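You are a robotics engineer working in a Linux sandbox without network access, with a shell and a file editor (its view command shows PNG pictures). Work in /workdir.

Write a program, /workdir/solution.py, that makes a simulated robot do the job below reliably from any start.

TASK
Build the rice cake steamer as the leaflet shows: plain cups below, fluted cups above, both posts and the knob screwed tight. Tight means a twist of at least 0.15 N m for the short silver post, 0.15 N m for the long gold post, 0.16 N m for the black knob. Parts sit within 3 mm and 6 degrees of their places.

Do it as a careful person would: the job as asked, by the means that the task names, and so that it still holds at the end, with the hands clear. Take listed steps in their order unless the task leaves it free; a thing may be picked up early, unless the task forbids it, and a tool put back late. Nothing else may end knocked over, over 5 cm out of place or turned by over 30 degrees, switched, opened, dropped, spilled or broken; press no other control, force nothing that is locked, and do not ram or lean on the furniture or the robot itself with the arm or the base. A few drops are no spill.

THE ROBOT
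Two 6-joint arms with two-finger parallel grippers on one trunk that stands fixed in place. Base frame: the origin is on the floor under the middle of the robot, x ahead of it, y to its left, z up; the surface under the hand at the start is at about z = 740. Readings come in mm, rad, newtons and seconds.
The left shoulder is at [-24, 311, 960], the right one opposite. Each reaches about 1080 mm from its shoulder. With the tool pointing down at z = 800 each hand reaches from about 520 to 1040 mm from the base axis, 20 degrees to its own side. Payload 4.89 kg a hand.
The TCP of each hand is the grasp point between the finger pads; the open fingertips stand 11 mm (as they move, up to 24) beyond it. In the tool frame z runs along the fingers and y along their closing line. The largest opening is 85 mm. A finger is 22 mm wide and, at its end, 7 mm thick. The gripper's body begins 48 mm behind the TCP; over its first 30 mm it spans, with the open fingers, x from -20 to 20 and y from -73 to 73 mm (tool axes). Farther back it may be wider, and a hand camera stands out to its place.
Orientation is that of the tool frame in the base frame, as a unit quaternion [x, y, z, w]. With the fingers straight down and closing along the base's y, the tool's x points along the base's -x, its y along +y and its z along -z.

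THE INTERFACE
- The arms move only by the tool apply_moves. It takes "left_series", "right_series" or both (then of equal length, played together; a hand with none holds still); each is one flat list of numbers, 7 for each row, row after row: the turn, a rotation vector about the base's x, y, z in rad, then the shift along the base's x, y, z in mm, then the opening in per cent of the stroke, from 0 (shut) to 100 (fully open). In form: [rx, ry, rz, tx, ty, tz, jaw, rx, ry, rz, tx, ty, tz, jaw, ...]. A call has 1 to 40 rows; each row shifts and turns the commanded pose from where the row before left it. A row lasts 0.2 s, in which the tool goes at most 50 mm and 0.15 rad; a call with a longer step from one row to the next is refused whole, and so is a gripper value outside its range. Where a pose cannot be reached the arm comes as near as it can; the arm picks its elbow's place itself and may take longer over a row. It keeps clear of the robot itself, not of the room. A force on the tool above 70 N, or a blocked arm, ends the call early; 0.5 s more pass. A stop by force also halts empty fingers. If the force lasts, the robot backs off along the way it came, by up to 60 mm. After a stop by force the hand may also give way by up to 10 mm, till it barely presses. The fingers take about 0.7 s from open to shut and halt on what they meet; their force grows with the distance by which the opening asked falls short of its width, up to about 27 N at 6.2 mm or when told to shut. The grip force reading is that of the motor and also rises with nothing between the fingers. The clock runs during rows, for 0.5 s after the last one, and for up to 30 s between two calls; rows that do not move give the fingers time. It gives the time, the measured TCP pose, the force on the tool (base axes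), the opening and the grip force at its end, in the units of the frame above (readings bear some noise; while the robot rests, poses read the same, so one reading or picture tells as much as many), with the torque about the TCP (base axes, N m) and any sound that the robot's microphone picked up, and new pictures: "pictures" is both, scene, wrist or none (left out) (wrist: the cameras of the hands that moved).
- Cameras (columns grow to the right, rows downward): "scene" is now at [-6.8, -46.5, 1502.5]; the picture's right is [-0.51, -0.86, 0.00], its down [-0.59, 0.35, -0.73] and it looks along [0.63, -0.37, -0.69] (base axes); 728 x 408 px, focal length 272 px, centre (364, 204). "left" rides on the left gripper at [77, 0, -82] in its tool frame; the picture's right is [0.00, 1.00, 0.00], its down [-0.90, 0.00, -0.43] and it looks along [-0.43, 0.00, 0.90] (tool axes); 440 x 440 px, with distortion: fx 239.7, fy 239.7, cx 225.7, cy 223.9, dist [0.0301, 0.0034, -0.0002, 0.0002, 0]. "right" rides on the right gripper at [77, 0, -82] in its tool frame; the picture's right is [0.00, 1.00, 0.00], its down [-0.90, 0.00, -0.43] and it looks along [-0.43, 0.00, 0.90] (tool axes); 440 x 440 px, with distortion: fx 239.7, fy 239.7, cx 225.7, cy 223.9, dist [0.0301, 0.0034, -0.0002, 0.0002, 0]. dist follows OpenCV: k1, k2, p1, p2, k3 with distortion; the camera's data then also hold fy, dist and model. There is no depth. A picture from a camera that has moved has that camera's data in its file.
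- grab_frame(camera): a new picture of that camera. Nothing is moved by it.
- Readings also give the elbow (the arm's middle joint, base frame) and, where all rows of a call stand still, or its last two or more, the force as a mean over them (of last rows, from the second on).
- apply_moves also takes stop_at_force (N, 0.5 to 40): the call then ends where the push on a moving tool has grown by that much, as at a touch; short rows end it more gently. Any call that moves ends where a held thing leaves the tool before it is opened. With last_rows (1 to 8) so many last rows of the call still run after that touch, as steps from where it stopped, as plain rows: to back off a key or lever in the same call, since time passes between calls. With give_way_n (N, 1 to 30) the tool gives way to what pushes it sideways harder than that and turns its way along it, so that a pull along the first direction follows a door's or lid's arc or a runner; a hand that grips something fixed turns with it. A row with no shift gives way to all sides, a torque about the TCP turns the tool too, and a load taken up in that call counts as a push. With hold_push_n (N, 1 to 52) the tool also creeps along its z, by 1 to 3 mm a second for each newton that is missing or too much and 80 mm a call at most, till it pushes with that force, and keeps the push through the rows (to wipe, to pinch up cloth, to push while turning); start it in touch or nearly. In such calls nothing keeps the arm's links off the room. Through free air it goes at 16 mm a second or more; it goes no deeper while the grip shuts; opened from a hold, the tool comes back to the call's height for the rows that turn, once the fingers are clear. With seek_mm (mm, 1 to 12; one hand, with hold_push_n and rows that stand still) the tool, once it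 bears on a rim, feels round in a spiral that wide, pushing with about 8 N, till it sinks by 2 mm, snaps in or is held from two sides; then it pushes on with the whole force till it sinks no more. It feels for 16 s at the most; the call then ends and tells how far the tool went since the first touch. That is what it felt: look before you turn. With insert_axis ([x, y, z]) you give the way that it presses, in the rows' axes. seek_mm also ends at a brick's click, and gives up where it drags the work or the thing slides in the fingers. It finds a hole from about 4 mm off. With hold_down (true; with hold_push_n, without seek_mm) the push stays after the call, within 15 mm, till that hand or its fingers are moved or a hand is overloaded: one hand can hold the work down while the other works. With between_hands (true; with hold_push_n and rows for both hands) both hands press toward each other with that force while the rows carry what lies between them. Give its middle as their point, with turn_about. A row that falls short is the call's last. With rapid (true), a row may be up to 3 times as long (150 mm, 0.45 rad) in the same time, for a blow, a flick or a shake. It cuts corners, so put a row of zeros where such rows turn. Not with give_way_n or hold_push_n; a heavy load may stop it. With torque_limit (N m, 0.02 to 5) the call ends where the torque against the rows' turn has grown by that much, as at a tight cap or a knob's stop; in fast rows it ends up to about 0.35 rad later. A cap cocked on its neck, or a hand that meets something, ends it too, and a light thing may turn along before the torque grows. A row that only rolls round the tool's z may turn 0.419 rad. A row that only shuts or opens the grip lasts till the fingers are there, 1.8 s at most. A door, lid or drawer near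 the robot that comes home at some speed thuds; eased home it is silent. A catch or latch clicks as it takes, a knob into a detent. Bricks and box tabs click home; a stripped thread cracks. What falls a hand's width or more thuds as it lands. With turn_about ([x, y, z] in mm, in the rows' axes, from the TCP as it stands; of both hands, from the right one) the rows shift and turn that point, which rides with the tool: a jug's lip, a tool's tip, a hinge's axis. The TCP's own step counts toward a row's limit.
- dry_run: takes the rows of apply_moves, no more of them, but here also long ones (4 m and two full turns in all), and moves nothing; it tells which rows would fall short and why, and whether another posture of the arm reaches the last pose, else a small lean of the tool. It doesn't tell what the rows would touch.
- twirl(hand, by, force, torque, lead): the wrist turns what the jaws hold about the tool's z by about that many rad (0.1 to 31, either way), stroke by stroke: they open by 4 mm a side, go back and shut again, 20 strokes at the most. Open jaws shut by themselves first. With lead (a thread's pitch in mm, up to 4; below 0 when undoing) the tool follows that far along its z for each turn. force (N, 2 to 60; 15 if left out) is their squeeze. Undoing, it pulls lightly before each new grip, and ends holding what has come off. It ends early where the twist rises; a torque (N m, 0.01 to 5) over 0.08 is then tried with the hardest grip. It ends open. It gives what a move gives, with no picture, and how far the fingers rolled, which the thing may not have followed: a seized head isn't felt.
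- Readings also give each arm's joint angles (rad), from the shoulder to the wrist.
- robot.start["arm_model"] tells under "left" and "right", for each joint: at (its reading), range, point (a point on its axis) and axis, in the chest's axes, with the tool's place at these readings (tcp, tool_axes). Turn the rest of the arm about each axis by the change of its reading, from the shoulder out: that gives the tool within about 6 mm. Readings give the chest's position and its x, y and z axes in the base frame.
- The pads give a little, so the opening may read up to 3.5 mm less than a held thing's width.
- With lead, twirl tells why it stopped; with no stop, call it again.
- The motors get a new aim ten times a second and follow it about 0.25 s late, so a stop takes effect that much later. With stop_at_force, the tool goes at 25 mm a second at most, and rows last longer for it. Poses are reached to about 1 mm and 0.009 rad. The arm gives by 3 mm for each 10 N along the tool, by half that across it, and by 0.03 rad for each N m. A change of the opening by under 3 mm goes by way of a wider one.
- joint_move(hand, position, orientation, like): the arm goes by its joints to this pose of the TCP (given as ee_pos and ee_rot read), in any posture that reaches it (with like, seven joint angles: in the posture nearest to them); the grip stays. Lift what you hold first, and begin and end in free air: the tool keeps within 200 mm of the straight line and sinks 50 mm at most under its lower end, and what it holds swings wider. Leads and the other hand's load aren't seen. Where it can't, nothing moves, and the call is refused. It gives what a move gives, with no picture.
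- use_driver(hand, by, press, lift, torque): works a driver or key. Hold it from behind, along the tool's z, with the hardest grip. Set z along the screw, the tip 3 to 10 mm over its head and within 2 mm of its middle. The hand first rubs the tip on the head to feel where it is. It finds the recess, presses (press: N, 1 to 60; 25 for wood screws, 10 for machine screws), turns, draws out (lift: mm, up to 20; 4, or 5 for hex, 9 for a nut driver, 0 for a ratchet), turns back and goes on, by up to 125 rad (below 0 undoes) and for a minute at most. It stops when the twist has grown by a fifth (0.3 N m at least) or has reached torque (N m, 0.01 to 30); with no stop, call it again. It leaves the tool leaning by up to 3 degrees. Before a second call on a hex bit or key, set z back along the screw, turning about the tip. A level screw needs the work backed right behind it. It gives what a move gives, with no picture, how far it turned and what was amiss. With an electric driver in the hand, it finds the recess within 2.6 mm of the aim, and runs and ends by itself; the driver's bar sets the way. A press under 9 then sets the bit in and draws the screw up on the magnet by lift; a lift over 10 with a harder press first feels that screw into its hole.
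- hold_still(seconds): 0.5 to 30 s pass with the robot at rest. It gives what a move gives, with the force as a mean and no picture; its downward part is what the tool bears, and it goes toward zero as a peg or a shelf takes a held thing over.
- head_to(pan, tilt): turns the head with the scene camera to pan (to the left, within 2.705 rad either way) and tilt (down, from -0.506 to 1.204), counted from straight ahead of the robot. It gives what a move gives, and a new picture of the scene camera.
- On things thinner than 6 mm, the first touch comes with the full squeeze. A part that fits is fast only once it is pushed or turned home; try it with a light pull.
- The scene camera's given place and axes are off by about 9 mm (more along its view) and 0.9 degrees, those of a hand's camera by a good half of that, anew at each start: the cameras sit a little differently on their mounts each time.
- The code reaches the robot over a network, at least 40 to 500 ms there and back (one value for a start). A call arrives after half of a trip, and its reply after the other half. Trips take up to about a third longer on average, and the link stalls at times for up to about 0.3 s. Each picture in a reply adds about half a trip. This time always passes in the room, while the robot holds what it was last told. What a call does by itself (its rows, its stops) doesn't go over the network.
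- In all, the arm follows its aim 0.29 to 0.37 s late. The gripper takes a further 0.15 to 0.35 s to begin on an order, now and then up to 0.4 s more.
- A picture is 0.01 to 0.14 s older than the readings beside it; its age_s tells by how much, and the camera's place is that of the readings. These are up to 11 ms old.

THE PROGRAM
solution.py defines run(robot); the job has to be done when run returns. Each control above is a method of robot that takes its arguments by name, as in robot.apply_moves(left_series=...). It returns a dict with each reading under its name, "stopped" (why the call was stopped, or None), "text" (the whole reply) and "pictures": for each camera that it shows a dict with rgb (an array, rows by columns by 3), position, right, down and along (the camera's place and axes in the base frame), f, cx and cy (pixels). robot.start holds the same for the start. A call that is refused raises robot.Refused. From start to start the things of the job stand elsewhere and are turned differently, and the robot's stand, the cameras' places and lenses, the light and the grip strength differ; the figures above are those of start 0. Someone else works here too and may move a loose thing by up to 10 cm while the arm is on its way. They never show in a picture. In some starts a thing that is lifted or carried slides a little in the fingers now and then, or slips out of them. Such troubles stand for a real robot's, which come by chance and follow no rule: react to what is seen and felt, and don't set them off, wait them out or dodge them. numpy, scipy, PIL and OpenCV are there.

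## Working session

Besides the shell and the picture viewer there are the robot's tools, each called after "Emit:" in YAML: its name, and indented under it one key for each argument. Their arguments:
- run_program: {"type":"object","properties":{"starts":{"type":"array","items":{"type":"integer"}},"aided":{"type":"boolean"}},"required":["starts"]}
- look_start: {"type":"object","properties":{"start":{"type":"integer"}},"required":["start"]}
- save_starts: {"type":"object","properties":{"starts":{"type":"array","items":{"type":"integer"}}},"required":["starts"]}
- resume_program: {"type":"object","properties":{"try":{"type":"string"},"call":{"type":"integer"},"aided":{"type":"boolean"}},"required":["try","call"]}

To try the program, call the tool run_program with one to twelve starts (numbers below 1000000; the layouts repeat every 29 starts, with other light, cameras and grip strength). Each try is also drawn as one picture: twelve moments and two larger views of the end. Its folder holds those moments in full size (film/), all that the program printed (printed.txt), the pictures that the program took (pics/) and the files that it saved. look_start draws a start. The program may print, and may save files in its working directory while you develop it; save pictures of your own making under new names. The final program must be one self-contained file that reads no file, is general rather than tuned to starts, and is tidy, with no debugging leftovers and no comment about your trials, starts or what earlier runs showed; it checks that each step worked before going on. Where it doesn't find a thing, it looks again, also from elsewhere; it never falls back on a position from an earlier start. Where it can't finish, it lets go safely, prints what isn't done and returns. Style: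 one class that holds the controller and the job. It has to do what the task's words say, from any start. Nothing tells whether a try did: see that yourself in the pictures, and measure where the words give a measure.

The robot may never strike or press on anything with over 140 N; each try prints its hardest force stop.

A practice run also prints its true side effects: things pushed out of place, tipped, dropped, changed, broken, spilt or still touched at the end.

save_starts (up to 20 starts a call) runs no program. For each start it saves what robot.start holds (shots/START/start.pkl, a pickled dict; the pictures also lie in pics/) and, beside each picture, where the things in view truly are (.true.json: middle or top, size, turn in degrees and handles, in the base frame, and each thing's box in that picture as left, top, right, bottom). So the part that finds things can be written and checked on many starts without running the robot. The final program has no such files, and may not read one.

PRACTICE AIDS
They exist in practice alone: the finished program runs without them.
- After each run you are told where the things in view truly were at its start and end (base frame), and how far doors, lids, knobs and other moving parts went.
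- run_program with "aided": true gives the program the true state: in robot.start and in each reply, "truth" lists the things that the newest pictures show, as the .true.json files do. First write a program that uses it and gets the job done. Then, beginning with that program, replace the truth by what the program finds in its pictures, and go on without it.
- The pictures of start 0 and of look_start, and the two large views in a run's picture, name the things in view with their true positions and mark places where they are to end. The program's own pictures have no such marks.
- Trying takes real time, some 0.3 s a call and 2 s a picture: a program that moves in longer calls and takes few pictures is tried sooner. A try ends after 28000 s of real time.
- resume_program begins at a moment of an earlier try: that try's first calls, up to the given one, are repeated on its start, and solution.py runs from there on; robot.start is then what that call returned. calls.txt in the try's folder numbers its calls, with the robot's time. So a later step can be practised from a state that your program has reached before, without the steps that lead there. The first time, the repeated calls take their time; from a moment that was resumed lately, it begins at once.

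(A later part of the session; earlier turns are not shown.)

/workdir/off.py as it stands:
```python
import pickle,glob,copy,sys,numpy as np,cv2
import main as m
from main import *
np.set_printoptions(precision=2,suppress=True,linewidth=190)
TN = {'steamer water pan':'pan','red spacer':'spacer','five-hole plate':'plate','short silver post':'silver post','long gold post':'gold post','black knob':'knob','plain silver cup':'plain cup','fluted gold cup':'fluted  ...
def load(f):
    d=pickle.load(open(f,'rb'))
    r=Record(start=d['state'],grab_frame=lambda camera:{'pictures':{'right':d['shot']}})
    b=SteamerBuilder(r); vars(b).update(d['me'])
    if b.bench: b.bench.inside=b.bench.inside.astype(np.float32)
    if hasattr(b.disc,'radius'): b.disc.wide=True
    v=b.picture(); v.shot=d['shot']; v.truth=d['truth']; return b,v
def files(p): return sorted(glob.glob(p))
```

```bash
cd /workdir && sed -n 900,1400p main.py
```

```text
            depth = min(10.0, height - 7.5)
            grasps += [(direction, 0.0, 0.0, ahead) for direction in directions for ahead in (-6, 6)]
            grasps += [(found.direction + np.pi, forward, backward, 0), (found.direction, backward, forward, 0)]
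        elif found.way == 'upturned':
            height = shape.top - shape.face + 3
            grasps += [(direction, forward, backward, 0) for direction in directions]
        else:
            height = shape.grasp - tip_length(shape.width) if shape.wide else shape.top + 2
        neutral, plans = heading(found.xy - SHOULDER[:2]) - 0.2, []
        for direction, pitch, lean, ahead in grasps:
            yaw = neutral + wrap(direction - neutral)
            offset, width = 0.0, shape.width
            if found.way == 'lying' and not pitch:
                offset, width = between_pads(shape, found.direction, yaw, ahead)
            contact, axes = np.append(found.xy + offset, self.table + height), attitude(yaw, pitch)
            place = contact - axes[:, 2] * (tip_length(width) - depth)
            place[2] += max(0.0, 1.5 + 11 * abs(np.sin(pitch)) + depth * np.cos(pitch) - height)
            wrist = place - 242 * axes[:, 2]
            if abs(yaw - neutral) > 2.8 or stretch(place + 60 * UP, yaw, pitch) > FULL_STRETCH or pitch and gap(wrist, SHOULDER) < 310:
                continue
            if found.way == 'heaped':
                foot = place - UP * (shape.grasp + 8)
            elif not pitch:
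                foot = contact - UP * height
            elif found.way == 'upturned':
                foot = contact - axes @ attitude(yaw, lean).T @ UP * shape.radius
            else:
                foot = contact - middle * np.append(np.cos(slope) * along(found.direction), np.sin(slope))
            opening = min(width + 17, STROKE)
            merit = min(self.clearance(None, place, axes, opening), np.linalg.norm(self.axis) + 125 - gap(wrist, [0, 0]), 8)
            merit += 5 + pitch if pitch else -0.3 * (abs(yaw - neutral) + abs(ahead)) - 0.1 * abs(width - shape.width)
            merit -= 15 * any(abs(wrap(yaw - old, np.pi)) < 0.3 for old in failed)
            outward = wrap(found.direction - yaw)    # its top should come to point sideways or at the robot
            swing = np.copysign(max(0, 1.9 - abs(outward)), outward) * (found.way == 'lying' and not pitch)
            plans.append(Record(place=place, yaw=yaw, pitch=pitch, lean=lean, foot=foot, width=width, opening=opening,
                                swing=swing, merit=merit, last=found.way == 'heaped' or found.way == 'lying' and pitch))
        return max(plans, key=lambda plan: plan.merit, default=None)

    def stand_up(self, name, xy):
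        """Handles a part that lies near xy, on its side, upturned or on other things, until it stands."""
        shape, failed = KINDS[name], []
        for _ in range(7):
            self.opening = STROKE
            view = self.look_at(xy, 330 if shape.wide else 220, heading(xy - SHOULDER[:2]), -0.146)
            found = self.detect_fallen([view], name, xy, shape.radius + 55, 0.7)
            if found.score < (0.4 if shape.wide else 0.62) or len(failed) > 1:
                return
            aslant, xy = gap(found.xy, xy) > 30, found.xy
            if aslant:
                continue
            self.parts = [part for part in self.parts if gap(part.xy, xy) > 20]
            if shape.wide:
                rim = self.fit_rings(view, self.unhidden(view), [(shape.radius, shape.face, 1)],
                                     np.append(xy, self.table + 15), x=6, y=6, z=18)
                if rim.support > 0.8 and rim.origin[2] < self.table + 4:
                    self.parts.append(Record(name=name, xy=xy, score=1.0))
                    return
                found.xy = self.find_bore(view, shape, rim.origin, 20).xy
                found.direction = heading(found.xy - xy)    # downhill, so that the fingers close across the slope
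            plan = self.plan_rescue(name, found, failed)
            if plan is None:
                return
            self.opening = plan.opening
            self.travel(np.append(plan.place[:2], self.safe_height([plan.place])), plan.yaw, plan.pitch)
            if not min(plan.width, shape.width) - 7 < self.close_at(plan.place, plan.width) < plan.width + 7:
                self.let_go(45)
                failed.append(plan.yaw)
                continue
            self.forget_misses(xy)
            self.misses.append(Record(name=name, xy=xy))
            self.take_hold(name, self.axes.T @ (plan.foot - plan.place) * [1, 0, 1], plan.lean)
            self.shift(UP * 12, 6)
            self.set_aside(plan.swing)
            if plan.last:
                return
            xy, failed = self.parts.pop().xy, []

    def rescue(self, name, views):
        """Looks for a dropped part of this kind, and stands it on the bench again."""
        found = self.detect_fallen(views, name, FIELD_CENTRE, FIELD_HALF, 2.0)
        if found.score > (0.3 if KINDS[name].wide else 0.4):
            self.stand_up(name, found.xy)

    def fetch(self, name):
        """Takes a part of this kind with an upright hand, looking for it anew if it has been moved."""
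        twists = [0.0, 0.12, -0.12, 0.05]
        for _ in range(20):
            known = [p for p in self.parts if p.name == name and self.missed(p) <= 5 - len(twists)]
            if known:
                part = min(known, key=lambda p: gap(p.xy, SHOULDER) + 1000 * self.missed(p) + 1000 * (p.score < SURE) * (2 - p.score))
                doubtful = part.score < SURE and not self.missed(part)
                if doubtful or not self.pick(part):
                    self.check_pan()
                    self.misses.append(Record(name=name, xy=part.xy))
                    self.parts = [other for other in self.parts if other is not part]
                    self.look_round(part.xy)
                elif abs(self.held.lean) > 0.1:
                    self.set_aside()
                else:
                    return
            elif twists:
                views = self.survey(twists.pop(0))
                self.parts = self.detect(views, FIELD_CENTRE, FIELD_HALF, LOOSE)
                if not any(p.name == name and p.score > SURE and not self.missed(p) for p in self.parts):
                    self.rescue(name, views)
            else:
                break
        raise LookupError(f'no {name} could be picked up')

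    # ------------------------------------------------------------------ the rod

    def find_stack(self):
        """Looks down on the stack, with an empty hand, and measures where its rod is."""
        self.opening = STROKE
        for higher in (0, 0, 90, 90):
            place = np.append(self.axis + 45 * along(self.facing), self.table + self.disc.face + 170 + higher)
            self.travel(place, self.facing, 0.0)
            view = self.picture()
            mask = self.unhidden(view)
            found = self.fit_rings(view, mask, [(self.disc.radius, self.disc.face, 1)], np.append(self.axis, self.table),
                                   x=9, y=9, grow=0.7)
            if found.support > 0.6:
                self.axis = view.axis = found.origin[:2]
                self.last_look = view
                return view
            grid, score = self.likeness([view], [mask], self.disc, self.axis, 220, 2.0)
            if score.max() > 0.35:
                self.axis = grid.reshape(-1, 2)[score.argmax()]
        raise RuntimeError('the pan is not to be seen')

    def check_pan(self):
        before = self.axis
        self.find_stack()
        if gap(self.axis, before) > 5:
            raise RuntimeError('the pan has been moved')

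    def bring_over(self, xy, yaw):
        """Carries the load to just above a spot of the stack, and makes sure that neither has shifted."""
        if KINDS[self.held.name].wide:    # it hides all but the near rim of the pan, and that only if tipped
            disc, pose = KINDS['pan'], (np.append(xy, self.table + self.rod_top + 110), self.facing, 0.22)
        else:
            disc, pose = self.disc, (np.append(xy, self.safe_height([xy])), yaw, 0.0)
        self.travel(*pose)
        view = self.picture()
        self.check_hold(view)
        found = self.fit_rings(view, self.beside_load(view), [(disc.radius, disc.face, 1)], np.append(self.axis, self.table),
                               x=2, y=2)
        if self.picky and (found.support < 0.6 or gap(found.origin, self.axis) > 3):
            raise RuntimeError('the pan has been moved')

    def radial_yaw(self, xy):
        """The yaw at which the fingers clear the rod from a spot on the stack."""
        return self.facing + wrap(heading(xy - self.axis) - self.facing, np.pi)

    def find_stray(self, name, earlier):
        """Where a dropped part has changed the look of the stack since an earlier view, if it has."""
        shape, images, free = KINDS[name], [], 1.0
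        for view in (earlier, self.find_stack()):
            grid = level_grid(view.axis, self.table + max(self.tiers, default=0) + min(shape.face, 25), 110, 1.0)
            pixels = self.project(view, grid)
            images.append(self.sample(np.log(cv2.GaussianBlur(view.rgb, (0, 0), 1.0) + 15), pixels))
            free = free * self.sample(self.unhidden(view), pixels)
        before, after = images[0], images[1] - np.median(images[1] - images[0])
        change = np.maximum(after - cv2.dilate(before, None), cv2.erode(before, None) - after).max(-1)
        score = local_mean((free * ramp(change, 0.03, 0.1)).astype(np.float32), free, annulus(0, shape.radius + 1, 1.0))
        score *= np.abs(np.linalg.norm(grid[..., :2] - self.axis, axis=-1) - 49) < 27
        return grid[score > 0.9 * score.max()].mean(0)[:2] if score.max() > 0.25 else None

    def pluck(self, name, xy):
        """Takes what lies at a spot of the stack and puts it on the bench; tells whether there was anything."""
        shape, floor = KINDS[name], self.table + max(self.tiers, default=2)
        place = np.append(xy, floor + tip_length(shape.width) + 3)
        self.opening = min(max(shape.width, shape.top) + 18, STROKE)
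        self.travel(place + 50 * UP, self.radial_yaw(xy), 0.0)
        if self.close_at(place, shape.width) < 15:
            self.let_go(50)
            return False
        self.take_hold(name, UP * max(self.tcp[2] - floor, shape.grasp + 8), 0.0)
        self.shift(UP * 20, 4)
        self.set_aside()
        return True

    def foot(self):
        return self.tcp + self.axes @ self.held.foot

    def above(self, height):
        return self.foot()[2] - self.table - height

    def hold_over(self, xy, height, yaw):
        """Brings the foot of the load to a point over the stack: first across, then down."""
        point, lean = np.append(xy, self.table + height), self.held.lean
        place = point - attitude(yaw, lean) @ self.held.foot
        self.move((np.append(place[:2], self.aim[2]), yaw, lean), (place, yaw, lean))
        if gap(self.foot(), point) > 1.3:
            self.shift(0.75 * (point - self.foot()) * [1, 1, 0])

    def lower(self, height, beyond):
        """Lowers the load until it bears; returns how far it then is above the height."""
        self.shift(-UP * (self.above(height) + beyond), 2, stop_at_force=3)
        return self.above(height)

    def put_on_rod(self, name, seat):
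        """Fetches a part and passes its bore over the rod, down to its seat or the start of its thread."""
        if name == 'gold post':    # it will clamp the upper plate
            self.line_up()
        else:
            self.find_stack()
        self.fetch(name)
        self.bring_over(self.axis, self.facing)
        yaw, seat = self.facing, seat + KINDS[name].thread
        if name == 'plate' and self.tiers:
            yaw += wrap(self.holes + PLATE_DRAG - self.held.turn - yaw, PITCH)
        self.hold_over(self.axis, self.rod_top + 5 - KINDS[name].mouth, yaw)
        self.lower(seat, 6)
        for reach in (3, 5, 4):
            before = self.above(seat)
            if before > 3:
                self.play([STILL] * 5, hold_push_n=6)
                if self.above(seat) > max(3, before - 3):
                    self.play([STILL] * 3, hold_push_n=7, seek_mm=reach)
                elif self.above(seat) > 3:
                    self.lower(seat, 6)
        if abs(self.above(seat)) > 3:
            if name == 'knob':    # it looks much the same whichever way up it is
                self.withdraw()
                self.stand_up(name, self.parts.pop().xy)
            raise RuntimeError(f'the {name} does not go down on the rod')

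    def slide_on(self, name, seat):
        self.persist(self.put_on_rod, name, seat)
        if name == 'cover' or self.tiers:
            self.disc.radius, self.disc.face = KINDS[name].radius, seat + KINDS[name].face
        if name == 'plate':
            self.holes_below, self.holes = self.holes, self.angles[0] + self.held.turn
            self.tiers.append(seat + KINDS[name].face)
        self.let_go(self.table + self.rod_top + 35 - self.tcp[2])

    def line_up(self):
        """Turns the upper plate by its hub, so that its holes will end up above those of the lower one."""
        shape = KINDS['plate']
        self.find_holes()
        for _ in range(3):
            turn = wrap(self.holes_below + PLATE_DRAG - self.holes, PITCH)
            if abs(turn) < 0.03:
                return
            place = np.append(self.axis, self.table + self.tiers[-1] - shape.face + shape.grasp + 4)
            self.opening = shape.width + 12
            self.travel(place + 30 * UP, self.facing, 0.0)
            self.close_at(place, shape.width)
            self.roll(turn, 0.05)
            self.holes += turn
            self.let_go(30)
            self.find_holes()

    def regrip(self, name, height):
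        """Opens, winds the wrist back by whole flats of the part, and shuts again at this height."""
        shape = KINDS[name]
        flat = 2 * np.pi / shape.facets
        self.grip(shape.width + 10)
        self.roll(flat * int((self.state['right_joint angles'][6] + ROLL_RANGE) / flat), 0.41,
                  self.table + height + shape.grasp - self.aim[2])
        return abs(self.grip(0) - shape.width) < 4

    def tighten(self, name, seat):
        """Runs the part down its thread, then turns it in small steps; tells whether it came tight.

        The downward push keeps the pan from turning along.
        """
        run = 2 * np.pi * KINDS[name].thread
        turned, twists, hindered = 0.0, [0.0], False
        while turned < run + 4 * np.pi and len(twists) < 150:
            wrist, before = self.state['right_joint angles'][6], self.angles[0]
            strained = sum(twist > 0.12 for twist in twists)
            if twists[-1] >= TWIST and np.sort(twists)[-2] > 0.1 or strained > 24:
                return np.mean(np.sort(twists)[-2:]) > 0.165
            if wrist > ROLL_RANGE - 0.2 or self.tcp[2] < self.table + seat + KINDS[name].grasp - 4.5:
                if not self.regrip(name, seat + max(0, run - turned) / (2 * np.pi)):
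                    return False
                continue
            if turned < run - 0.55 and not hindered:
                hindered = bool(self.roll(-min(ROLL_RANGE - wrist, run - 0.4 - turned), 0.3, hold_push_n=5, torque_limit=0.14))
            else:
                self.roll(-0.05 if twists[-1] > 0.07 else -0.12, 0.12, hold_push_n=9 + strained / 4, hold_down=True)
                twists.append(self.state['right_wrist_torque'][2])
                hindered = len(twists) < 4 or max(twists[-3:]) > 0.07
            turned += before - self.angles[0]
        return False

    def run_down(self, name, seat):
        """Puts a part on the rod and screws it down; tells whether it came tight."""
        self.put_on_rod(name, seat)
        load, self.held = self.held, None    # the fingers open between the strokes
        if self.tighten(name, seat):
            return True
        if self.shift(UP * 15, 2, stop_at_force=5):    # a part on its thread resists a light pull
            return self.tighten(name, seat)
        self.held = load
        raise RuntimeError(f'the {name} has missed its thread')

    def screw_on(self, name, seat):
        tight = self.persist(self.run_down, name, seat)
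        self.rod_top = seat + KINDS[name].top
        self.let_go(self.table + self.rod_top + 35 - self.tcp[2])
        if not tight:
            raise RuntimeError(f'the {name} does not come tight')

    # ------------------------------------------------------------------ the cups

    def find_holes(self):
        """Measures where the top plate is and, from the small holes between the large ones, its turn."""
        view = self.find_stack()
        turns = self.holes + np.radians(np.arange(-36, 36, 0.5))
        spots = (DOTS * np.exp(1j * turns)[:, None])[..., None] + np.append(0, 4.2 * np.exp(1j * np.arange(8) * np.pi / 4))
        points = np.stack([spots.real, spots.imag, np.full(spots.shape, self.tiers[-1])], -1) + np.append(self.axis, self.table)
        pixels = self.project(view, points).reshape(len(turns), -1, 2)
        light = self.sample(np.log(cv2.GaussianBlur(view.rgb.mean(2), (0, 0), 0.8) + 10), pixels).reshape(spots.shape)
        free = self.sample(self.unhidden(view), pixels).reshape(spots.shape).min(-1)
        score = (np.clip(np.sort(light[..., 1:], -1)[..., 1] - light[..., 0], 0, 0.3) * free).sum(1)
        if score.max() < 0.5:
            raise RuntimeError('the holes of the plate are not to be seen')
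        self.holes = np.average(turns, weights=np.maximum(score - 0.7 * score.max(), 0))

    def hole(self, index):
        return self.axis + HOLE_CIRCLE * along(self.holes + index * PITCH)

    def place_cup(self, name, seat):
        """Puts a cup into the farthest empty hole, so that no cup is carried over another."""
        empty = set(range(5)) - self.filled
        if not empty:
            return
        self.find_holes()
        self.fetch(name)
        index = max(empty, key=lambda i: gap(self.hole(i), self.tcp))
        xy = self.hole(index)
        yaw = self.radial_yaw(xy)
        self.bring_over(xy, yaw)
        self.hold_over(xy, self.tiers[-1] + 4, yaw)
        for _ in range(3):
            if self.lower(seat, 0.5) < 2.5:
                break
            self.shift(np.append(xy - self.foot()[:2], 3))
        else:
            raise RuntimeError(f'the {name} does not go into its hole')
        self.filled.add(index)
        self.let_go(25)

    def press_home(self, xy):
        """Presses lightly on the rim of a cup, which levels it; tells how far above its place the rim was felt."""
        self.opening = 35
        place = np.append(xy, self.table + self.tiers[-1] + CUP_RIM + tip_length(self.opening))
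        self.travel(place + 36 * UP, self.radial_yaw(xy), 0.0)
        self.shift(place - 9 * UP - self.aim, 2, stop_at_force=8)
        height = self.tcp[2] - place[2]
        self.shift(UP * 12, 6)
        return height

    def inspect(self, name):
        """Feels which holes have a cup in them, and takes out cups that sit badly."""
        self.find_holes()
        self.filled = set()
        for index in range(5):
            height = self.press_home(self.hole(index))
            if height > 3:
                self.pluck(name, self.hole(index))
            elif height > -5.5:
                self.filled.add(index)

    def fill(self, name, seat):
        self.filled = set()
        for _ in range(12):
            self.persist(self.place_cup, name, seat, tidy=lambda: self.inspect(name))
            if len(self.filled) == 5:
                self.persist(self.inspect, name)
            if len(self.filled) == 5:
                return
        raise RuntimeError(f'the {name}s do not stay in their holes')

    # ------------------------------------------------------------------ the job

    def withdraw(self):
        """Lifts the hand clear and puts down what it holds."""
        for _ in range(2):    # a move ends early where a load has just left the fingers
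            if not self.shift(UP * max(0, self.safe_height([self.tcp])[0] - self.tcp[2]), 8):
                break
        if self.held:
            self.set_aside()

    def recover(self, name, spot):
        """Looks for a part that was dropped near a spot, and clears it off the stack or off other parts."""
        if KINDS[name].wide:
            self.stand_up(name, spot)
            return
        earlier = self.last_look
        for _ in range(3):
            stray = self.find_stray(name, earlier)
            if stray is None:
                self.look_round(spot)
            if stray is None or self.pluck(name, stray):
                return

    def persist(self, step, *arguments, tidy=None):
        """Does a step; after a setback it clears up and tries again."""
        for attempt in range(6):
            self.picky = attempt < 3
            try:
                if attempt:
                    spot, lost, self.lost = self.tcp[:2], self.lost, None
                    self.withdraw()
                    if lost:
                        self.recover(lost, spot)
                    if tidy:
                        tidy()
                return step(*arguments)
            except (RuntimeError, self.robot.Refused) as trouble:
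                print(f'Setback: {trouble}.')
        raise RuntimeError('the setbacks do not end')

    def build(self):
        steps = list(STEPS)
        try:
            self.prepare()
            while steps:
                name, seat = steps[0]
                action = self.fill if 'cup' in name else self.screw_on if KINDS[name].thread else self.slide_on
                action(name, seat)
                steps.pop(0)
            print('The steamer is built.')
        except (RuntimeError, LookupError, self.robot.Refused) as trouble:
            print(f'Given up: {trouble}. Not done: {", ".join(name for name, _ in steps)}.')
        try:
            self.withdraw()
            self.opening = STROKE
            self.shift(UP * 60)
        except (RuntimeError, self.robot.Refused) as trouble:
            print(f'The hand is not clear: {trouble}.')


def run(robot):
    SteamerBuilder(robot).build()
```

```bash
cd /workdir && cat dev.py && cat rel.py && cat show.py && cat verify.py && ls runs | tail -30
```

```text
import pickle, sys, traceback
np.set_printoptions(precision=1, suppress=True, linewidth=200)
TN = {'steamer water pan':'pan','red spacer':'spacer','five-hole plate':'plate','short silver post':'silver post','long gold post':'gold post','black knob':'knob','plain silver cup':'plain cup','fluted gold cup':'fluted cup','cone drip cover':'cover'}
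def caller(k):
    f = sys._getframe(k); out = []
    while f and len(out) < 2:
        if f.f_code.co_name not in ('play', 'wrapped', '<genexpr>', '<listcomp>'): out.append(f.f_code.co_name)
        f = f.f_back
    return out
class Spy:
    def __init__(s, r, log): s.r = r; s.start = r.start; s.Refused = r.Refused; s.n = 0; s.log = log; s.truth = []
    def __getattr__(s, name):
        def f(**kw):
            out = getattr(s.r, name)(**kw); s.n += 1; s.last = out
            if name == 'grab_frame': s.truth = out.get('truth', [])
            else:
                extra = [l[:130] for l in out['text'].split('\n') if l and not l.startswith(('left_', 'right_', 'chest', 'head', 'clock', 'right joints', 'left joints'))]
                s.log.write(f"  #{s.n} t={out['clock']} {'<'.join(caller(2))} rows={len(kw.get('right_series', []))//7} {({k: v for k, v in kw.items() if 'series' not in k}) or ''} p={out['right_ee_pos']} F={out['right_wrist_force']} Tz={out['right_wrist_torque'][2]} w={out['right_width']} g={out['right_gripper_force']} q7={out['right_joint angles'][6]} {extra or ''}\n"); s.log.flush()
            return out
        return f
class Dev(SteamerBuilder):
    def __init__(s, robot):
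        s.log = open('log.txt', 'w'); super().__init__(Spy(robot, s.log))
    def note(s, *a):
        s.log.write(f'{s.robot.n} ' + ' '.join(f'{x:.2f}' if isinstance(x, (float, np.floating)) else str(x) for x in a) + '\n'); s.log.flush()
    def true(s, name, near):
        T = [t for t in s.robot.truth if TN.get(t['name']) == name]
        return min(T, key=lambda t: np.linalg.norm(np.subtract(t['centre'][:len(near)], near))) if T else None
    def picture(s):
        v = super().picture(); tag = caller(2)[0]
        st = {k: x for k, x in vars(s).items() if k not in ('robot', 'log', 'state', 'bench', 'last_look')}
        if s.bench: st['bench'] = Record(inside=np.minimum(s.bench.inside, 255).astype(np.uint8), room=np.minimum(getattr(s.bench, 'room', 0), 255).astype(np.uint8))
        pickle.dump(dict(shot=s.robot.last['pictures']['right'], state={k: x for k, x in s.state.items() if k != 'pictures'}, truth=s.robot.truth, me=st), open(f'v{s.robot.n:04d}_{tag}.pkl', 'wb'))
        return v
    def fit_rings(s, view, mask, rings, origin, *a, **k):
        r = super().fit_rings(view, mask, rings, origin, *a, **k); tag = caller(2)[0]; extra = []
        if tag == 'check_hold':
            t = s.true(s.held.name, s.tcp)
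            extra = [s.held.name, 'tilt', np.degrees(r.tilt)] + (['true', abs(t['tilt'] - abs(np.degrees(s.angles[1])))] if t else [])
        if tag == 'find_stack':
            t = s.true('pan', origin); extra = ['err', r.origin[:2] - t['centre'][:2]] if t else []
        s.note('fit', tag, r.support, 'd', float(np.linalg.norm(r.origin - origin)), 'grow', float(r.grow), *extra); return r
    def measure(s, view, name, xy):
        r = super().measure(view, name, xy); t = s.true(name, xy)
        s.note('measure', name, xy, *(['NONE', t and t['centre']] if r is None else ['err', r - t['centre'][:2]] if t else [r])); return r
    def calibrate(s, xy):
        r = super().calibrate(xy); s.note('calib', r, s.table, s.mount[:3], s.mount[3:] * 1000); return r
    def chart(s, *a):
        super().chart(*a); s.note('chart', [(p.name, *map(int, p.xy), round(float(p.score), 2)) for p in s.parts])
    def find_holes(s):
        old = s.holes; v = super().find_holes(); t = s.true('plate', [*s.axis, 745 + s.tiers[-1]])
        s.note('holes', np.degrees(s.holes - old), np.degrees(wrap(np.radians(t['yaw'] + 18) - s.holes, PITCH)) if t else ''); return v
    def lower(s, *a):
        r = super().lower(*a); s.note('lower', s.held.name, r); return r
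    def detect_fallen(s, *a):
        r = super().detect_fallen(*a); t = s.true(a[1], r.xy) if r.score else None
        s.note('FALLEN', a[1], *([r.way, float(r.score), np.degrees(r.direction), r.xy] if r.score else []), *(['true', t['centre'], t['tilt']] if t else [])); return r
    def plan_rescue(s, *a):
        r = super().plan_rescue(*a); s.note('PLAN', *([r.yaw, float(r.pitch), float(r.merit)] if r else [None])); return r
    def set_aside(s, *a):
        s.note('ASIDE', s.held.name, s.held.lean); super().set_aside(*a); s.note('at', s.parts[-1].xy)
    def press_home(s, xy):
        r = super().press_home(xy); s.note('press', r); return r
    def pluck(s, *a):
        s.note('TAKEOUT', *a); r = super().pluck(*a); s.note('TAKEOUT', r); return r
    def find_stray(s, name, e):
        r = super().find_stray(name, e); t = s.true(name, r) if r is not None else None
        s.note('STRAY', name, r, *(['true', t['centre'], t['tilt']] if t else [])); return r
    def withdraw(s):
        s.note('WITHDRAW'); s.picture(); super().withdraw()
    def tighten(s, name, seat):
        s.tw, s.turned = [], 0.0; r = super().tighten(name, seat); s.note('TIGHT' if r else 'NOT TIGHT', name, s.turned, 'z', s.tcp[2] - s.table - seat - KINDS[name].grasp, s.tw); return r
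    def roll(s, angle, *a, **k):
        b = s.angles[0]; r = super().roll(angle, *a, **k)
        if 'hold_push_n' in k: s.turned += b - s.angles[0]
        if 'hold_down' in k: s.tw.append(int(round(100 * s.state['right_wrist_torque'][2])))
        elif r: s.tw.append('stop')
        return r
def run(robot):
    d = Dev(robot)
    try: d.build(); d.find_stack()
    except Exception: print(traceback.format_exc()[-900:])
from off import *
def yaws(d):
    ax=d['me']['axis']
    if ax is None: return None
    T=[t for t in d['truth'] if t['name'] in TN and gap(t['centre'],ax)<15]
    g=lambda n,z:next((t['yaw'] for t in T if TN[t['name']]==n and abs(t['centre'][2]-z)<4),np.nan)
    return g('pan',770),g('plate',780),g('silver post',819),g('plate',830)
w=lambda a,p=72:(a+p/2)%p-p/2
for run in sys.argv[1:]:
    L=open(run+'/log.txt').read().split('\n')
    tg=[l for l in L if 'TIGHT gold' in l]
    if not tg: continue
    n=int(tg[-1].split()[0]); rows=[]
    for f in files(run+'/v*.pkl'):
        k=int(f.split('/v')[-1][:4]); d=pickle.load(open(f,'rb')); y=yaws(d)
        if y and not np.isnan(y[1]) and not np.isnan(y[3]): rows.append((k,*y))
    rows=np.array(rows); a=rows[rows[:,0]<n]; b=rows[rows[:,0]>n]
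    if not len(a) or not len(b): continue
    a,b,c=a[-1],b[0],rows[-1]
    print(run[5:].ljust(12),'rel before',w(a[4]-a[2]),'after',w(b[4]-b[2]),'end',w(c[4]-c[2]),'| moved pan,low,post,up',w(b[1:]-a[1:],360),'knob',w(c[1:]-b[1:],360),'steps',tg[-1].count(','))
import sys,re,numpy as np
for d in sys.argv[1:]:
    print('==',d); out=[]
    for l in open(d+'/log.txt'):
        l=l.strip(); w=l.split()
        if l.startswith('#'):
            last=l[:22]
            if 'stopped' in l and 'force on the tool changed' not in l and 'torque grew' not in l or 'sound' in l or 'heard' in l: out.append(l[:40]+l[l.index('q7'):][:130]) if 'seek_mm' not in l else None
            if 'seek_mm' in l: out.append(w[0]+' seek '+(re.findall(r'touch: (\[.*?\])',l) or [l[-120:]])[0])
            continue
        if w[1]=='fit':
            if w[2]=='check_hold':
                t=float(w[w.index('tilt')+1]); tt=float(w[-1]) if 'true' in w else 0
                if float(w[3])<0.5 or float(w[5])>3.5 or t>3 or tt>3: out.append(l)
            elif w[2]=='find_stack':
                e=np.array(re.search(r'\[(.*)\]',l)[1].split(),float) if '[' in l else np.zeros(1)
                if float(w[3])<0.65 or float(w[5])>2 or np.abs(e).max()>1.5: out.append(l)
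            elif w[2]=='measure':
                if float(w[3])<0.55: out.append(l)
            continue
        if w[1]=='measure':
            m=re.match(r'.*err \[(.*)\]',l)
            if m and np.abs(np.array(m[1].split(),float)).max()<1.3 or l.count('[')==2 and 'err' not in l and 'NONE' not in l: continue
        if w[1]=='holes' and (len(w)<4 or abs(float(w[3]))<1.3) and abs(float(w[2]))<1.5: continue
        if w[1]=='lower' and 'cup' in l and abs(float(w[-1]))<1.3: continue
        if w[1]=='chart': out.append(f'{w[0]} chart {l.count("(")}'); continue
        out.append(l[:200])
    print(' | '.join(out)); print('  end',last)
from off import *
for run in sys.argv[1:]:
    cups={}; last={}
    for f in files(run+'/v*.pkl'):
        d=pickle.load(open(f,'rb')); me=d['me']; ax=me['axis']
        if ax is None or me['held'] is not None: continue
        T=[t for t in d['truth'] if t['name'] in TN and gap(t['centre'],ax)<75]
        pl=[t for t in T if TN[t['name']]=='plate']
        for t in T:
            n=TN[t['name']]
            if 'cup' in n:
                z=775 if n[0]=='p' else 825
                p=min(pl,key=lambda p:abs(p['centre'][2]-z-5),default=None)
                if p is None or abs(p['centre'][2]-z-5)>4: continue
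                a=heading(np.subtract(t['centre'],p['centre']))-np.radians(p['yaw']+18); k=int(np.round(a/PITCH))%5
                off=gap(t['centre'],np.array(p['centre'][:2])+52*along(np.radians(p['yaw']+18)+k*PITCH))
                cups[n[0],k]=(round(off,1),int(t['centre'][2]-z),round(t['tilt']))
            else: last[n+('2' if n=='plate' and t['centre'][2]>800 else '')]=(int(t['centre'][2]),round(t['tilt']))
    a=np.array(list(cups.values()))
    print(run[5:],len(cups),'cups off<=',a[:,0].max(),'dz',a[:,1].min(),a[:,1].max(),'tilt<=',a[:,2].max(),' '.join(f'{k[:4]}{v}' for k,v in last.items()).replace(' ',''))
027_start2
027_start26
027_start4
027_start9
028_start0
028_start1
028_start10
028_start12
028_start21
028_start27
028_start3
028_start8
029_start12
029_start27
029_start3
030_start12
030_start27
030_start3
031_start32
031_start34
031_start35
031_start36
031_start43
031_start44
031_start45
031_start46
031_start47
031_start48
031_start51
031_start53
```

```bash
cd /workdir && grep -n -i "holes\|line_up" runs/031_start46/log.txt | head -60; python rel.py runs/031_start46
```

```text
136:125 holes -8.26 -0.46
157:141 holes 0.23 -0.69
177:156 holes 0.21 0.10
209:182 holes 0.03 0.07
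229:197 holes 0.03 0.04
250:213 holes -0.09 0.14
295:247 holes -8.05 -0.93
304:255 holes -7.57 -0.74
313:263 holes -7.45 -0.86
322:271 holes -8.83 -0.48
379:322 holes -5.52 -0.96
399:337 holes -0.15 -0.80
419:352 holes 0.68 -0.48
439:367 holes 0.07 -0.56
460:383 holes -0.29 -0.26
484:401 holes 0.46 -0.72
031_start46  rel before -2.0 after -6.0 end -8.0 | moved pan,low,post,up [-1. -2. -4. -6.] knob [-1. -1. -3. -3.] steps 11
```

```bash
cd /workdir && sed -n 255,380p runs/031_start46/log.txt | cut -c1-230
```

```text
  #217 t=441.9 move<travel rows=29  p=[777.6, -413.0, 848.0] F=[0.7, 0.2, -0.2] Tz=0.01 w=34.8 g=0.1 q7=1.218 
  #218 t=447.2 shift<press_home rows=24 {'stop_at_force': 8} p=[778.1, -414.3, 810.5] F=[0.5, 0.3, 0.3] Tz=0.01 w=34.8 g=0.2 q7=1.216 ["stopped in row 23 (right hand): the force on the tool changed by as much as was asked; the com
  #219 t=448.6 shift<press_home rows=3  p=[776.6, -414.5, 820.8] F=[-0.3, 0.6, -0.3] Tz=0.01 w=34.8 g=0.0 q7=1.216 
219 press -0.38
  #220 t=453.7 move<travel rows=21  p=[733.4, -457.1, 845.0] F=[-0.4, -1.1, -0.8] Tz=-0.03 w=34.8 g=0.0 q7=-0.11 
  #221 t=459.1 shift<press_home rows=24 {'stop_at_force': 8} p=[734.8, -458.9, 810.7] F=[-0.1, 0.6, 1.0] Tz=-0.01 w=34.8 g=0.9 q7=-0.113 ["stopped in row 23 (right hand): the force on the tool changed by as much as was asked; the 
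  #222 t=460.6 shift<press_home rows=3  p=[734.3, -459.5, 822.5] F=[-0.5, 0.1, -0.6] Tz=0.01 w=34.8 g=0.0 q7=-0.113 
222 press -0.18
  #223 t=467.2 move<travel rows=29  p=[763.3, -513.0, 843.3] F=[0.5, 1.0, 0.3] Tz=-0.05 w=34.8 g=0.0 q7=1.703 
  #224 t=472.2 shift<press_home rows=23 {'stop_at_force': 8} p=[763.1, -513.4, 810.5] F=[0.4, 0.7, 0.2] Tz=0.03 w=34.8 g=0.8 q7=1.703 ["stopped in row 22 (right hand): the force on the tool changed by as much as was asked; the com
  #225 t=473.7 shift<press_home rows=3  p=[763.7, -512.9, 820.9] F=[0.7, -0.7, -0.1] Tz=0.01 w=34.8 g=0.0 q7=1.705 
225 press -0.38
  #226 t=478.8 move<travel rows=21  p=[820.8, -502.3, 847.0] F=[-0.6, 0.0, -1.1] Tz=-0.01 w=34.8 g=0.1 q7=0.49 
  #227 t=484.1 shift<press_home rows=24 {'stop_at_force': 8} p=[823.6, -502.8, 808.7] F=[-0.1, -0.5, 0.2] Tz=0.0 w=34.8 g=0.0 q7=0.49 ["stopped in row 23 (right hand): the force on the tool changed by as much as was asked; the com
  #228 t=485.5 shift<press_home rows=3  p=[822.7, -503.9, 820.5] F=[-0.2, 0.8, -0.3] Tz=-0.01 w=34.8 g=0.0 q7=0.489 
228 press -2.18
  #229 t=487.8 move<travel rows=7  p=[824.8, -488.5, 938.8] F=[-0.2, 0.0, -0.1] Tz=0.0 w=85.3 g=0.1 q7=0.265 
230 fit find_stack 1.00 d 0.34 grow 0.43 err [ 0.2 -0.1]
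  #231 t=491.6 move<travel rows=10  p=[933.6, -348.2, 859.3] F=[0.2, 0.2, -0.5] Tz=0.0 w=85.3 g=0.1 q7=0.461 
232 fit measure 0.99 d 0.82 grow 0.00
232 measure plate [ 934. -346.] err [ 0.2 -0.2]
  #233 t=494.6 move<pick rows=4  p=[933.1, -346.8, 784.9] F=[-1.0, 0.5, 0.1] Tz=0.02 w=38.7 g=0.0 q7=0.463 
  #234 t=496.6 shift<pick rows=6 {'stop_at_force': 5} p=[933.6, -347.4, 769.1] F=[0.5, 0.6, -0.8] Tz=0.02 w=38.7 g=0.1 q7=0.463 
235 fit measure 0.97 d 0.42 grow 0.11
235 measure plate [ 933.2 -346.2] err [ 0.5 -0.5]
  #236 t=498.6 grip<pick rows=1  p=[933.5, -347.3, 769.1] F=[0.6, -0.8, 0.8] Tz=0.07 w=21.9 g=35.9 q7=0.463 
  #237 t=500.1 shift<pick rows=3  p=[932.7, -346.7, 780.7] F=[-0.1, -0.1, -0.3] Tz=-0.01 w=21.9 g=35.8 q7=0.463 
  #238 t=503.4 move<travel rows=12  p=[784.7, -467.5, 961.4] F=[1.1, 0.3, -1.1] Tz=0.02 w=21.9 g=35.8 q7=0.291 
239 fit check_hold 0.91 d 0.41 grow 0.00 plate tilt 0.32 true 0.44
239 fit bring_over 1.00 d 1.12 grow 0.00
  #240 t=506.3 move<hold_over rows=7  p=[787.1, -466.5, 885.7] F=[-0.9, 0.0, -1.2] Tz=0.02 w=21.9 g=36.1 q7=0.154 
  #241 t=508.0 shift<lower rows=22 {'stop_at_force': 3} p=[787.3, -466.3, 879.6] F=[0.2, -0.9, -0.6] Tz=0.01 w=21.9 g=35.9 q7=0.154 ["stopped in row 5 (right hand): the force on the tool changed by as much as was asked; the comman
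241 lower plate 28.50
  #242 t=509.9 put_on_rod<persist rows=5 {'hold_push_n': 6} p=[787.2, -466.3, 866.8] F=[-0.9, 0.1, -1.3] Tz=-0.01 w=21.9 g=35.8 q7=0.154 
  #243 t=512.7 shift<lower rows=12 {'stop_at_force': 3} p=[787.3, -466.4, 851.2] F=[-0.4, 0.0, 0.9] Tz=0.03 w=21.9 g=36.2 q7=0.154 ["stopped in row 11 (right hand): the force on the tool changed by as much as was asked; the comman
243 lower plate 0.10
  #244 t=514.3 grip<let_go rows=1  p=[788.2, -466.9, 851.2] F=[-0.3, 0.2, 0.0] Tz=0.0 w=31.7 g=0.1 q7=0.143 
  #245 t=515.9 shift<let_go rows=4  p=[789.4, -465.3, 887.2] F=[0.9, 0.4, -0.4] Tz=0.02 w=31.7 g=0.0 q7=0.147 
  #246 t=518.2 move<travel rows=7  p=[822.7, -487.7, 993.8] F=[0.3, -0.6, 0.4] Tz=0.0 w=85.1 g=0.2 q7=0.272 
247 fit find_stack 0.89 d 0.98 grow 0.41 err [ 1.1 -0.4]
247 holes -8.05 -0.93
  #248 t=520.9 move<travel rows=7  p=[785.4, -466.4, 886.8] F=[-0.3, 0.9, -0.1] Tz=0.01 w=35.1 g=0.2 q7=0.279 
  #249 t=524.2 shift<close_at rows=12 {'stop_at_force': 4} p=[787.1, -465.2, 854.6] F=[-0.1, -0.8, 0.3] Tz=0.05 w=35.1 g=0.1 q7=0.281 
  #250 t=525.8 grip<close_at rows=1  p=[787.1, -465.2, 854.6] F=[-0.6, -0.5, 0.7] Tz=0.05 w=22.0 g=35.7 q7=0.281 
  #251 t=527.2 roll<roll rows=3  p=[787.2, -466.2, 854.7] F=[0.0, 0.4, 2.4] Tz=0.0 w=22.0 g=35.4 q7=0.136 
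  #252 t=528.9 grip<let_go rows=1  p=[787.2, -466.2, 854.7] F=[0.9, 0.4, 0.2] Tz=0.0 w=31.4 g=0.1 q7=0.136 
  #253 t=530.3 shift<let_go rows=3  p=[786.1, -466.5, 885.7] F=[0.0, -0.6, 0.0] Tz=-0.02 w=31.4 g=0.1 q7=0.134 
  #254 t=532.6 move<travel rows=7  p=[828.3, -491.4, 992.4] F=[0.4, 0.2, -0.3] Tz=-0.01 w=85.2 g=0.0 q7=0.264 
255 fit find_stack 1.00 d 0.33 grow 0.39 err [ 1.4 -0.2]
255 holes -7.57 -0.74
  #256 t=535.3 move<travel rows=7  p=[788.8, -466.5, 885.3] F=[0.0, -0.3, 0.0] Tz=0.0 w=34.8 g=0.1 q7=0.281 
  #257 t=538.5 shift<close_at rows=12 {'stop_at_force': 4} p=[787.7, -466.6, 854.5] F=[-0.4, -0.9, -0.5] Tz=0.02 w=34.8 g=0.0 q7=0.281 
  #258 t=540.2 grip<close_at rows=1  p=[787.7, -466.5, 854.5] F=[1.0, 0.9, 0.3] Tz=0.04 w=22.5 g=35.3 q7=0.29 
  #259 t=541.6 roll<roll rows=3  p=[788.1, -466.8, 854.5] F=[-0.3, -1.2, 0.0] Tz=0.02 w=22.5 g=35.8 q7=0.154 
  #260 t=543.2 grip<let_go rows=1  p=[788.1, -466.8, 854.5] F=[-0.5, -0.2, 0.1] Tz=-0.03 w=32.1 g=0.1 q7=0.154 
  #261 t=544.7 shift<let_go rows=3  p=[789.3, -466.3, 884.5] F=[0.4, -0.2, -0.7] Tz=0.0 w=32.1 g=0.0 q7=0.155 
  #262 t=547.0 move<travel rows=7  p=[825.4, -490.0, 993.4] F=[-0.2, -0.4, 0.1] Tz=0.03 w=85.4 g=0.0 q7=0.264 
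263 fit find_stack 0.96 d 0.38 grow 0.34 err [ 0.1 -0.5]
263 holes -7.45 -0.86
  #264 t=549.6 move<travel rows=7  p=[787.2, -467.8, 885.4] F=[-0.2, 0.7, -0.8] Tz=-0.02 w=35.0 g=0.1 q7=0.286 
  #265 t=552.9 shift<close_at rows=12 {'stop_at_force': 4} p=[787.7, -466.4, 856.6] F=[0.2, 0.9, -0.2] Tz=0.02 w=35.0 g=0.0 q7=0.288 
  #266 t=554.5 grip<close_at rows=1  p=[787.7, -466.4, 856.6] F=[0.9, -0.1, -0.6] Tz=0.01 w=22.4 g=36.0 q7=0.288 
  #267 t=556.0 roll<roll rows=3  p=[788.1, -466.6, 856.6] F=[-1.0, 0.8, 2.4] Tz=-0.04 w=22.4 g=36.0 q7=0.155 
  #268 t=557.4 grip<let_go rows=1  p=[788.1, -466.4, 855.4] F=[-0.6, 0.3, -0.3] Tz=-0.02 w=32.3 g=0.0 q7=0.155 
  #269 t=558.8 shift<let_go rows=3  p=[787.5, -465.7, 886.5] F=[0.6, 0.0, -0.1] Tz=-0.01 w=32.3 g=0.1 q7=0.155 
  #270 t=561.1 move<travel rows=7  p=[826.7, -489.3, 995.7] F=[-0.2, -0.1, 0.0] Tz=0.01 w=85.2 g=0.2 q7=0.269 
271 fit find_stack 0.94 d 1.02 grow 0.37 err [ 1.1 -0.2]
271 holes -8.83 -0.48
  #272 t=565.3 move<travel rows=12  p=[800.0, -263.3, 858.5] F=[0.1, 0.3, 0.1] Tz=0.05 w=37.8 g=0.0 q7=0.564 
273 fit measure 0.96 d 2.17 grow 0.03
273 measure gold post [ 800. -264.] err [-0.3  0.6]
  #274 t=567.4 move<pick rows=3  p=[801.8, -265.2, 842.6] F=[-0.2, 0.1, 0.6] Tz=-0.01 w=37.8 g=0.0 q7=0.555 
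  #275 t=571.6 shift<pick rows=17 {'stop_at_force': 5} p=[801.6, -265.1, 780.0] F=[0.7, 0.2, 0.5] Tz=0.03 w=37.8 g=0.1 q7=0.555 
276 fit measure 0.94 d 0.18 grow -0.00
276 measure gold post [ 801.7 -265.4] err [-0.2  0.7]
  #277 t=573.4 grip<pick rows=1  p=[801.6, -265.1, 780.0] F=[0.1, -0.6, 0.1] Tz=0.01 w=22.1 g=35.5 q7=0.555 
  #278 t=574.9 shift<pick rows=3  p=[801.0, -265.6, 792.6] F=[0.3, -0.5, -0.5] Tz=0.02 w=22.1 g=36.0 q7=0.553 
  #279 t=578.0 move<travel rows=11  p=[787.5, -465.2, 905.5] F=[-0.6, -0.8, -0.9] Tz=0.02 w=22.1 g=36.0 q7=0.286 
280 fit check_hold 0.97 d 1.66 grow 0.00 gold post tilt 0.52 true 0.33
280 fit bring_over 0.89 d 0.13 grow 0.00
  #281 t=580.5 move<hold_over rows=5  p=[787.3, -467.5, 895.1] F=[0.3, 1.3, -1.0] Tz=-0.03 w=22.1 g=36.0 q7=0.281 
  #282 t=581.7 shift<hold_over rows=2  p=[788.3, -466.1, 894.8] F=[-0.5, 0.3, -1.6] Tz=0.01 w=22.1 g=36.0 q7=0.284 
  #283 t=583.5 shift<lower rows=11 {'stop_at_force': 3} p=[788.4, -465.2, 891.0] F=[0.3, -0.2, 1.5] Tz=0.01 w=22.1 g=35.7 q7=0.286 ["stopped in row 5 (right hand): the force on the tool changed by as much as was asked; the command
283 lower gold post 9.00
  #284 t=585.3 put_on_rod<run_down rows=5 {'hold_push_n': 6} p=[788.5, -465.2, 890.9] F=[-0.8, 0.6, 5.3] Tz=-0.01 w=22.1 g=35.9 q7=0.286 
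  #285 t=590.4 put_on_rod<run_down rows=3 {'hold_push_n': 7, 'seek_mm': 3} p=[786.8, -467.6, 882.0] F=[-0.8, -0.2, 1.5] Tz=-0.01 w=22.1 g=36.3 q7=0.283 ['the right tool went since the first touch: [-1.9, -2.5, -9.0]', 'stopped in 
  #286 t=593.1 roll<roll rows=9 {'hold_push_n': 5, 'torque_limit': 0.14} p=[787.5, -467.8, 881.5] F=[3.3, -1.3, 4.2] Tz=0.03 w=22.1 g=35.9 q7=2.85 
  #287 t=595.0 grip<regrip rows=1  p=[787.4, -467.8, 881.6] F=[-0.1, 0.1, 0.4] Tz=0.02 w=31.3 g=0.1 q7=2.854 
  #288 t=598.4 roll<roll rows=13  p=[786.8, -467.8, 879.6] F=[1.0, 0.5, 0.4] Tz=-0.06 w=31.3 g=0.0 q7=-2.389 
  #289 t=600.1 grip<regrip rows=1  p=[786.9, -467.7, 879.8] F=[0.0, 0.4, 0.7] Tz=0.03 w=21.8 g=35.5 q7=-2.391 
  #290 t=604.5 roll<roll rows=18 {'hold_push_n': 5, 'torque_limit': 0.14} p=[786.8, -467.9, 879.0] F=[-0.5, 0.2, 6.7] Tz=0.04 w=21.8 g=36.2 q7=2.852 
  #291 t=606.4 grip<regrip rows=1  p=[786.8, -467.9, 879.0] F=[-0.1, -0.3, -0.2] Tz=0.01 w=31.7 g=0.1 q7=2.854 
  #292 t=609.8 roll<roll rows=13  p=[787.3, -467.9, 880.7] F=[0.8, 0.1, 0.1] Tz=0.01 w=31.7 g=0.1 q7=-2.386 
  #293 t=611.2 grip<regrip rows=1  p=[787.3, -468.0, 880.8] F=[0.5, -0.6, 0.0] Tz=-0.01 w=22.3 g=35.7 q7=-2.386 
  #294 t=615.7 roll<roll rows=18 {'hold_push_n': 5, 'torque_limit': 0.14} p=[787.1, -467.8, 879.9] F=[-0.9, 0.3, 3.9] Tz=0.03 w=22.3 g=35.7 q7=2.85 
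  #295 t=617.1 grip<regrip rows=1  p=[787.5, -467.7, 877.7] F=[0.3, 0.4, 0.0] Tz=0.01 w=31.5 g=0.1 q7=2.852 
  #296 t=620.5 roll<roll rows=13  p=[787.3, -467.4, 878.9] F=[-0.4, 0.6, -0.1] Tz=0.01 w=31.5 g=0.1 q7=-2.381 
  #297 t=622.0 grip<regrip rows=1  p=[787.3, -467.4, 879.0] F=[-0.8, -0.5, -0.6] Tz=-0.03 w=22.0 g=35.9 q7=-2.381 
  #298 t=626.4 roll<roll rows=18 {'hold_push_n': 5, 'torque_limit': 0.14} p=[787.0, -467.5, 878.0] F=[-1.6, 1.2, 5.6] Tz=0.05 w=22.0 g=35.5 q7=2.85 
  #299 t=628.3 grip<regrip rows=1  p=[787.0, -467.5, 878.1] F=[0.3, -0.4, -0.7] Tz=0.02 w=31.6 g=0.0 q7=2.85 
  #300 t=631.8 roll<roll rows=13  p=[787.4, -468.3, 877.9] F=[-0.3, 0.4, 0.3] Tz=-0.03 w=31.6 g=0.0 q7=-2.389 
  #301 t=633.3 grip<regrip rows=1  p=[787.4, -468.2, 878.0] F=[1.0, 0.6, 0.5] Tz=0.02 w=21.5 g=35.6 q7=-2.391 
  #302 t=637.7 roll<roll rows=18 {'hold_push_n': 5, 'torque_limit': 0.14} p=[788.3, -468.3, 877.2] F=[2.4, 1.2, 4.2] Tz=0.04 w=21.5 g=35.6 q7=2.85 
  #303 t=639.6 grip<regrip rows=1  p=[788.3, -468.3, 877.2] F=[0.1, -0.3, 0.1] Tz=-0.01 w=31.3 g=0.2 q7=2.852 
  #304 t=643.0 roll<roll rows=13  p=[787.4, -469.3, 877.0] F=[0.5, 0.5, -0.2] Tz=0.0 w=31.3 g=0.0 q7=-2.386 
  #305 t=644.5 grip<regrip rows=1  p=[787.3, -469.1, 877.1] F=[0.1, -1.0, 0.2] Tz=-0.03 w=22.0 g=36.1 q7=-2.388 
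  #306 t=646.3 roll<roll rows=5 {'hold_push_n': 5, 'torque_limit': 0.14} p=[787.6, -469.3, 876.9] F=[-0.6, 0.8, 3.9] Tz=0.04 w=22.0 g=35.7 q7=-1.169 
  #307 t=647.3 roll<roll rows=1 {'hold_push_n': 9.0, 'hold_down': True} p=[787.6, -469.3, 876.9] F=[-2.2, 0.4, 6.9] Tz=0.04 w=22.0 g=35.4 q7=-1.047 
  #308 t=648.4 roll<roll rows=1 {'hold_push_n': 9.0, 'hold_down': True} p=[787.6, -469.3, 876.8] F=[-2.8, 0.6, 9.8] Tz=0.08 w=22.0 g=35.9 q7=-0.929 
  #309 t=649.4 roll<roll rows=1 {'hold_push_n': 9.0, 'hold_down': True} p=[787.6, -469.3, 876.8] F=[-2.9, 0.9, 9.1] Tz=0.11 w=22.0 g=35.8 q7=-0.874 
  #310 t=650.5 roll<roll rows=1 {'hold_push_n': 9.0, 'hold_down': True} p=[787.6, -469.2, 876.8] F=[-3.4, 0.6, 10.2] Tz=0.11 w=22.0 g=36.0 q7=-0.826 
  #311 t=651.5 roll<roll rows=1 {'hold_push_n': 9.0, 'hold_down': True} p=[787.6, -469.2, 876.8] F=[-1.8, -0.1, 10.0] Tz=0.08 w=22.0 g=35.8 q7=-0.777 
  #312 t=652.5 roll<roll rows=1 {'hold_push_n': 9.0, 'hold_down': True} p=[787.6, -469.2, 876.8] F=[-2.3, 0.8, 9.4] Tz=0.1 w=22.0 g=35.7 q7=-0.728 
  #313 t=653.6 roll<roll rows=1 {'hold_push_n': 9.0, 'hold_down': True} p=[787.6, -469.2, 876.8] F=[-2.5, 0.7, 9.5] Tz=0.13 w=22.0 g=35.8 q7=-0.681 
  #314 t=654.6 roll<roll rows=1 {'hold_push_n': 9.25, 'hold_down': True} p=[787.6, -469.2, 876.8] F=[-2.2, 0.7, 9.6] Tz=0.16 w=22.0 g=35.2 q7=-0.63 
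  #315 t=655.7 roll<roll rows=1 {'hold_push_n': 9.5, 'hold_down': True} p=[787.6, -469.2, 876.8] F=[-2.4, 0.1, 10.5] Tz=0.16 w=22.0 g=35.2 q7=-0.579 
  #316 t=656.9 roll<roll rows=1 {'hold_push_n': 9.75, 'hold_down': True} p=[787.6, -469.2, 876.8] F=[-2.3, -0.6, 9.2] Tz=0.22 w=22.0 g=36.1 q7=-0.531 
  #317 t=657.9 roll<roll rows=1 {'hold_push_n': 10.0, 'hold_down': True} p=[787.6, -469.2, 876.8] F=[-1.8, 0.1, 9.4] Tz=0.22 w=22.0 g=36.3 q7=-0.483 
  #318 t=659.0 roll<roll rows=1 {'hold_push_n': 10.25, 'hold_down': True} p=[787.7, -469.1, 876.8] F=[-2.4, 0.3, 9.0] Tz=0.23 w=22.0 g=36.4 q7=-0.431 
318 TIGHT gold post 25.47 z -1.25 [4, 8, 11, 11, 8, 10, 13, 16, 16, 22, 22, 23]
  #319 t=660.4 grip<let_go rows=1  p=[787.7, -469.2, 871.6] F=[-0.3, -0.4, 0.1] Tz=-0.01 w=31.7 g=0.1 q7=-0.426 
  #320 t=662.4 shift<let_go rows=6  p=[788.2, -468.1, 941.0] F=[0.3, 0.3, -1.1] Tz=0.02 w=31.7 g=0.1 q7=-0.424 
  #321 t=665.7 move<travel rows=12  p=[827.6, -490.2, 993.0] F=[-0.8, 1.0, -0.2] Tz=0.01 w=85.2 g=0.2 q7=0.265 
322 fit find_stack 0.92 d 3.39 grow 0.34 err [ 1.2 -0.4]
322 holes -5.52 -0.96
  #323 t=671.5 move<travel rows=20  p=[343.9, -682.7, 858.7] F=[1.1, -0.9, 0.4] Tz=0.02 w=59.4 g=0.1 q7=-0.56 
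```

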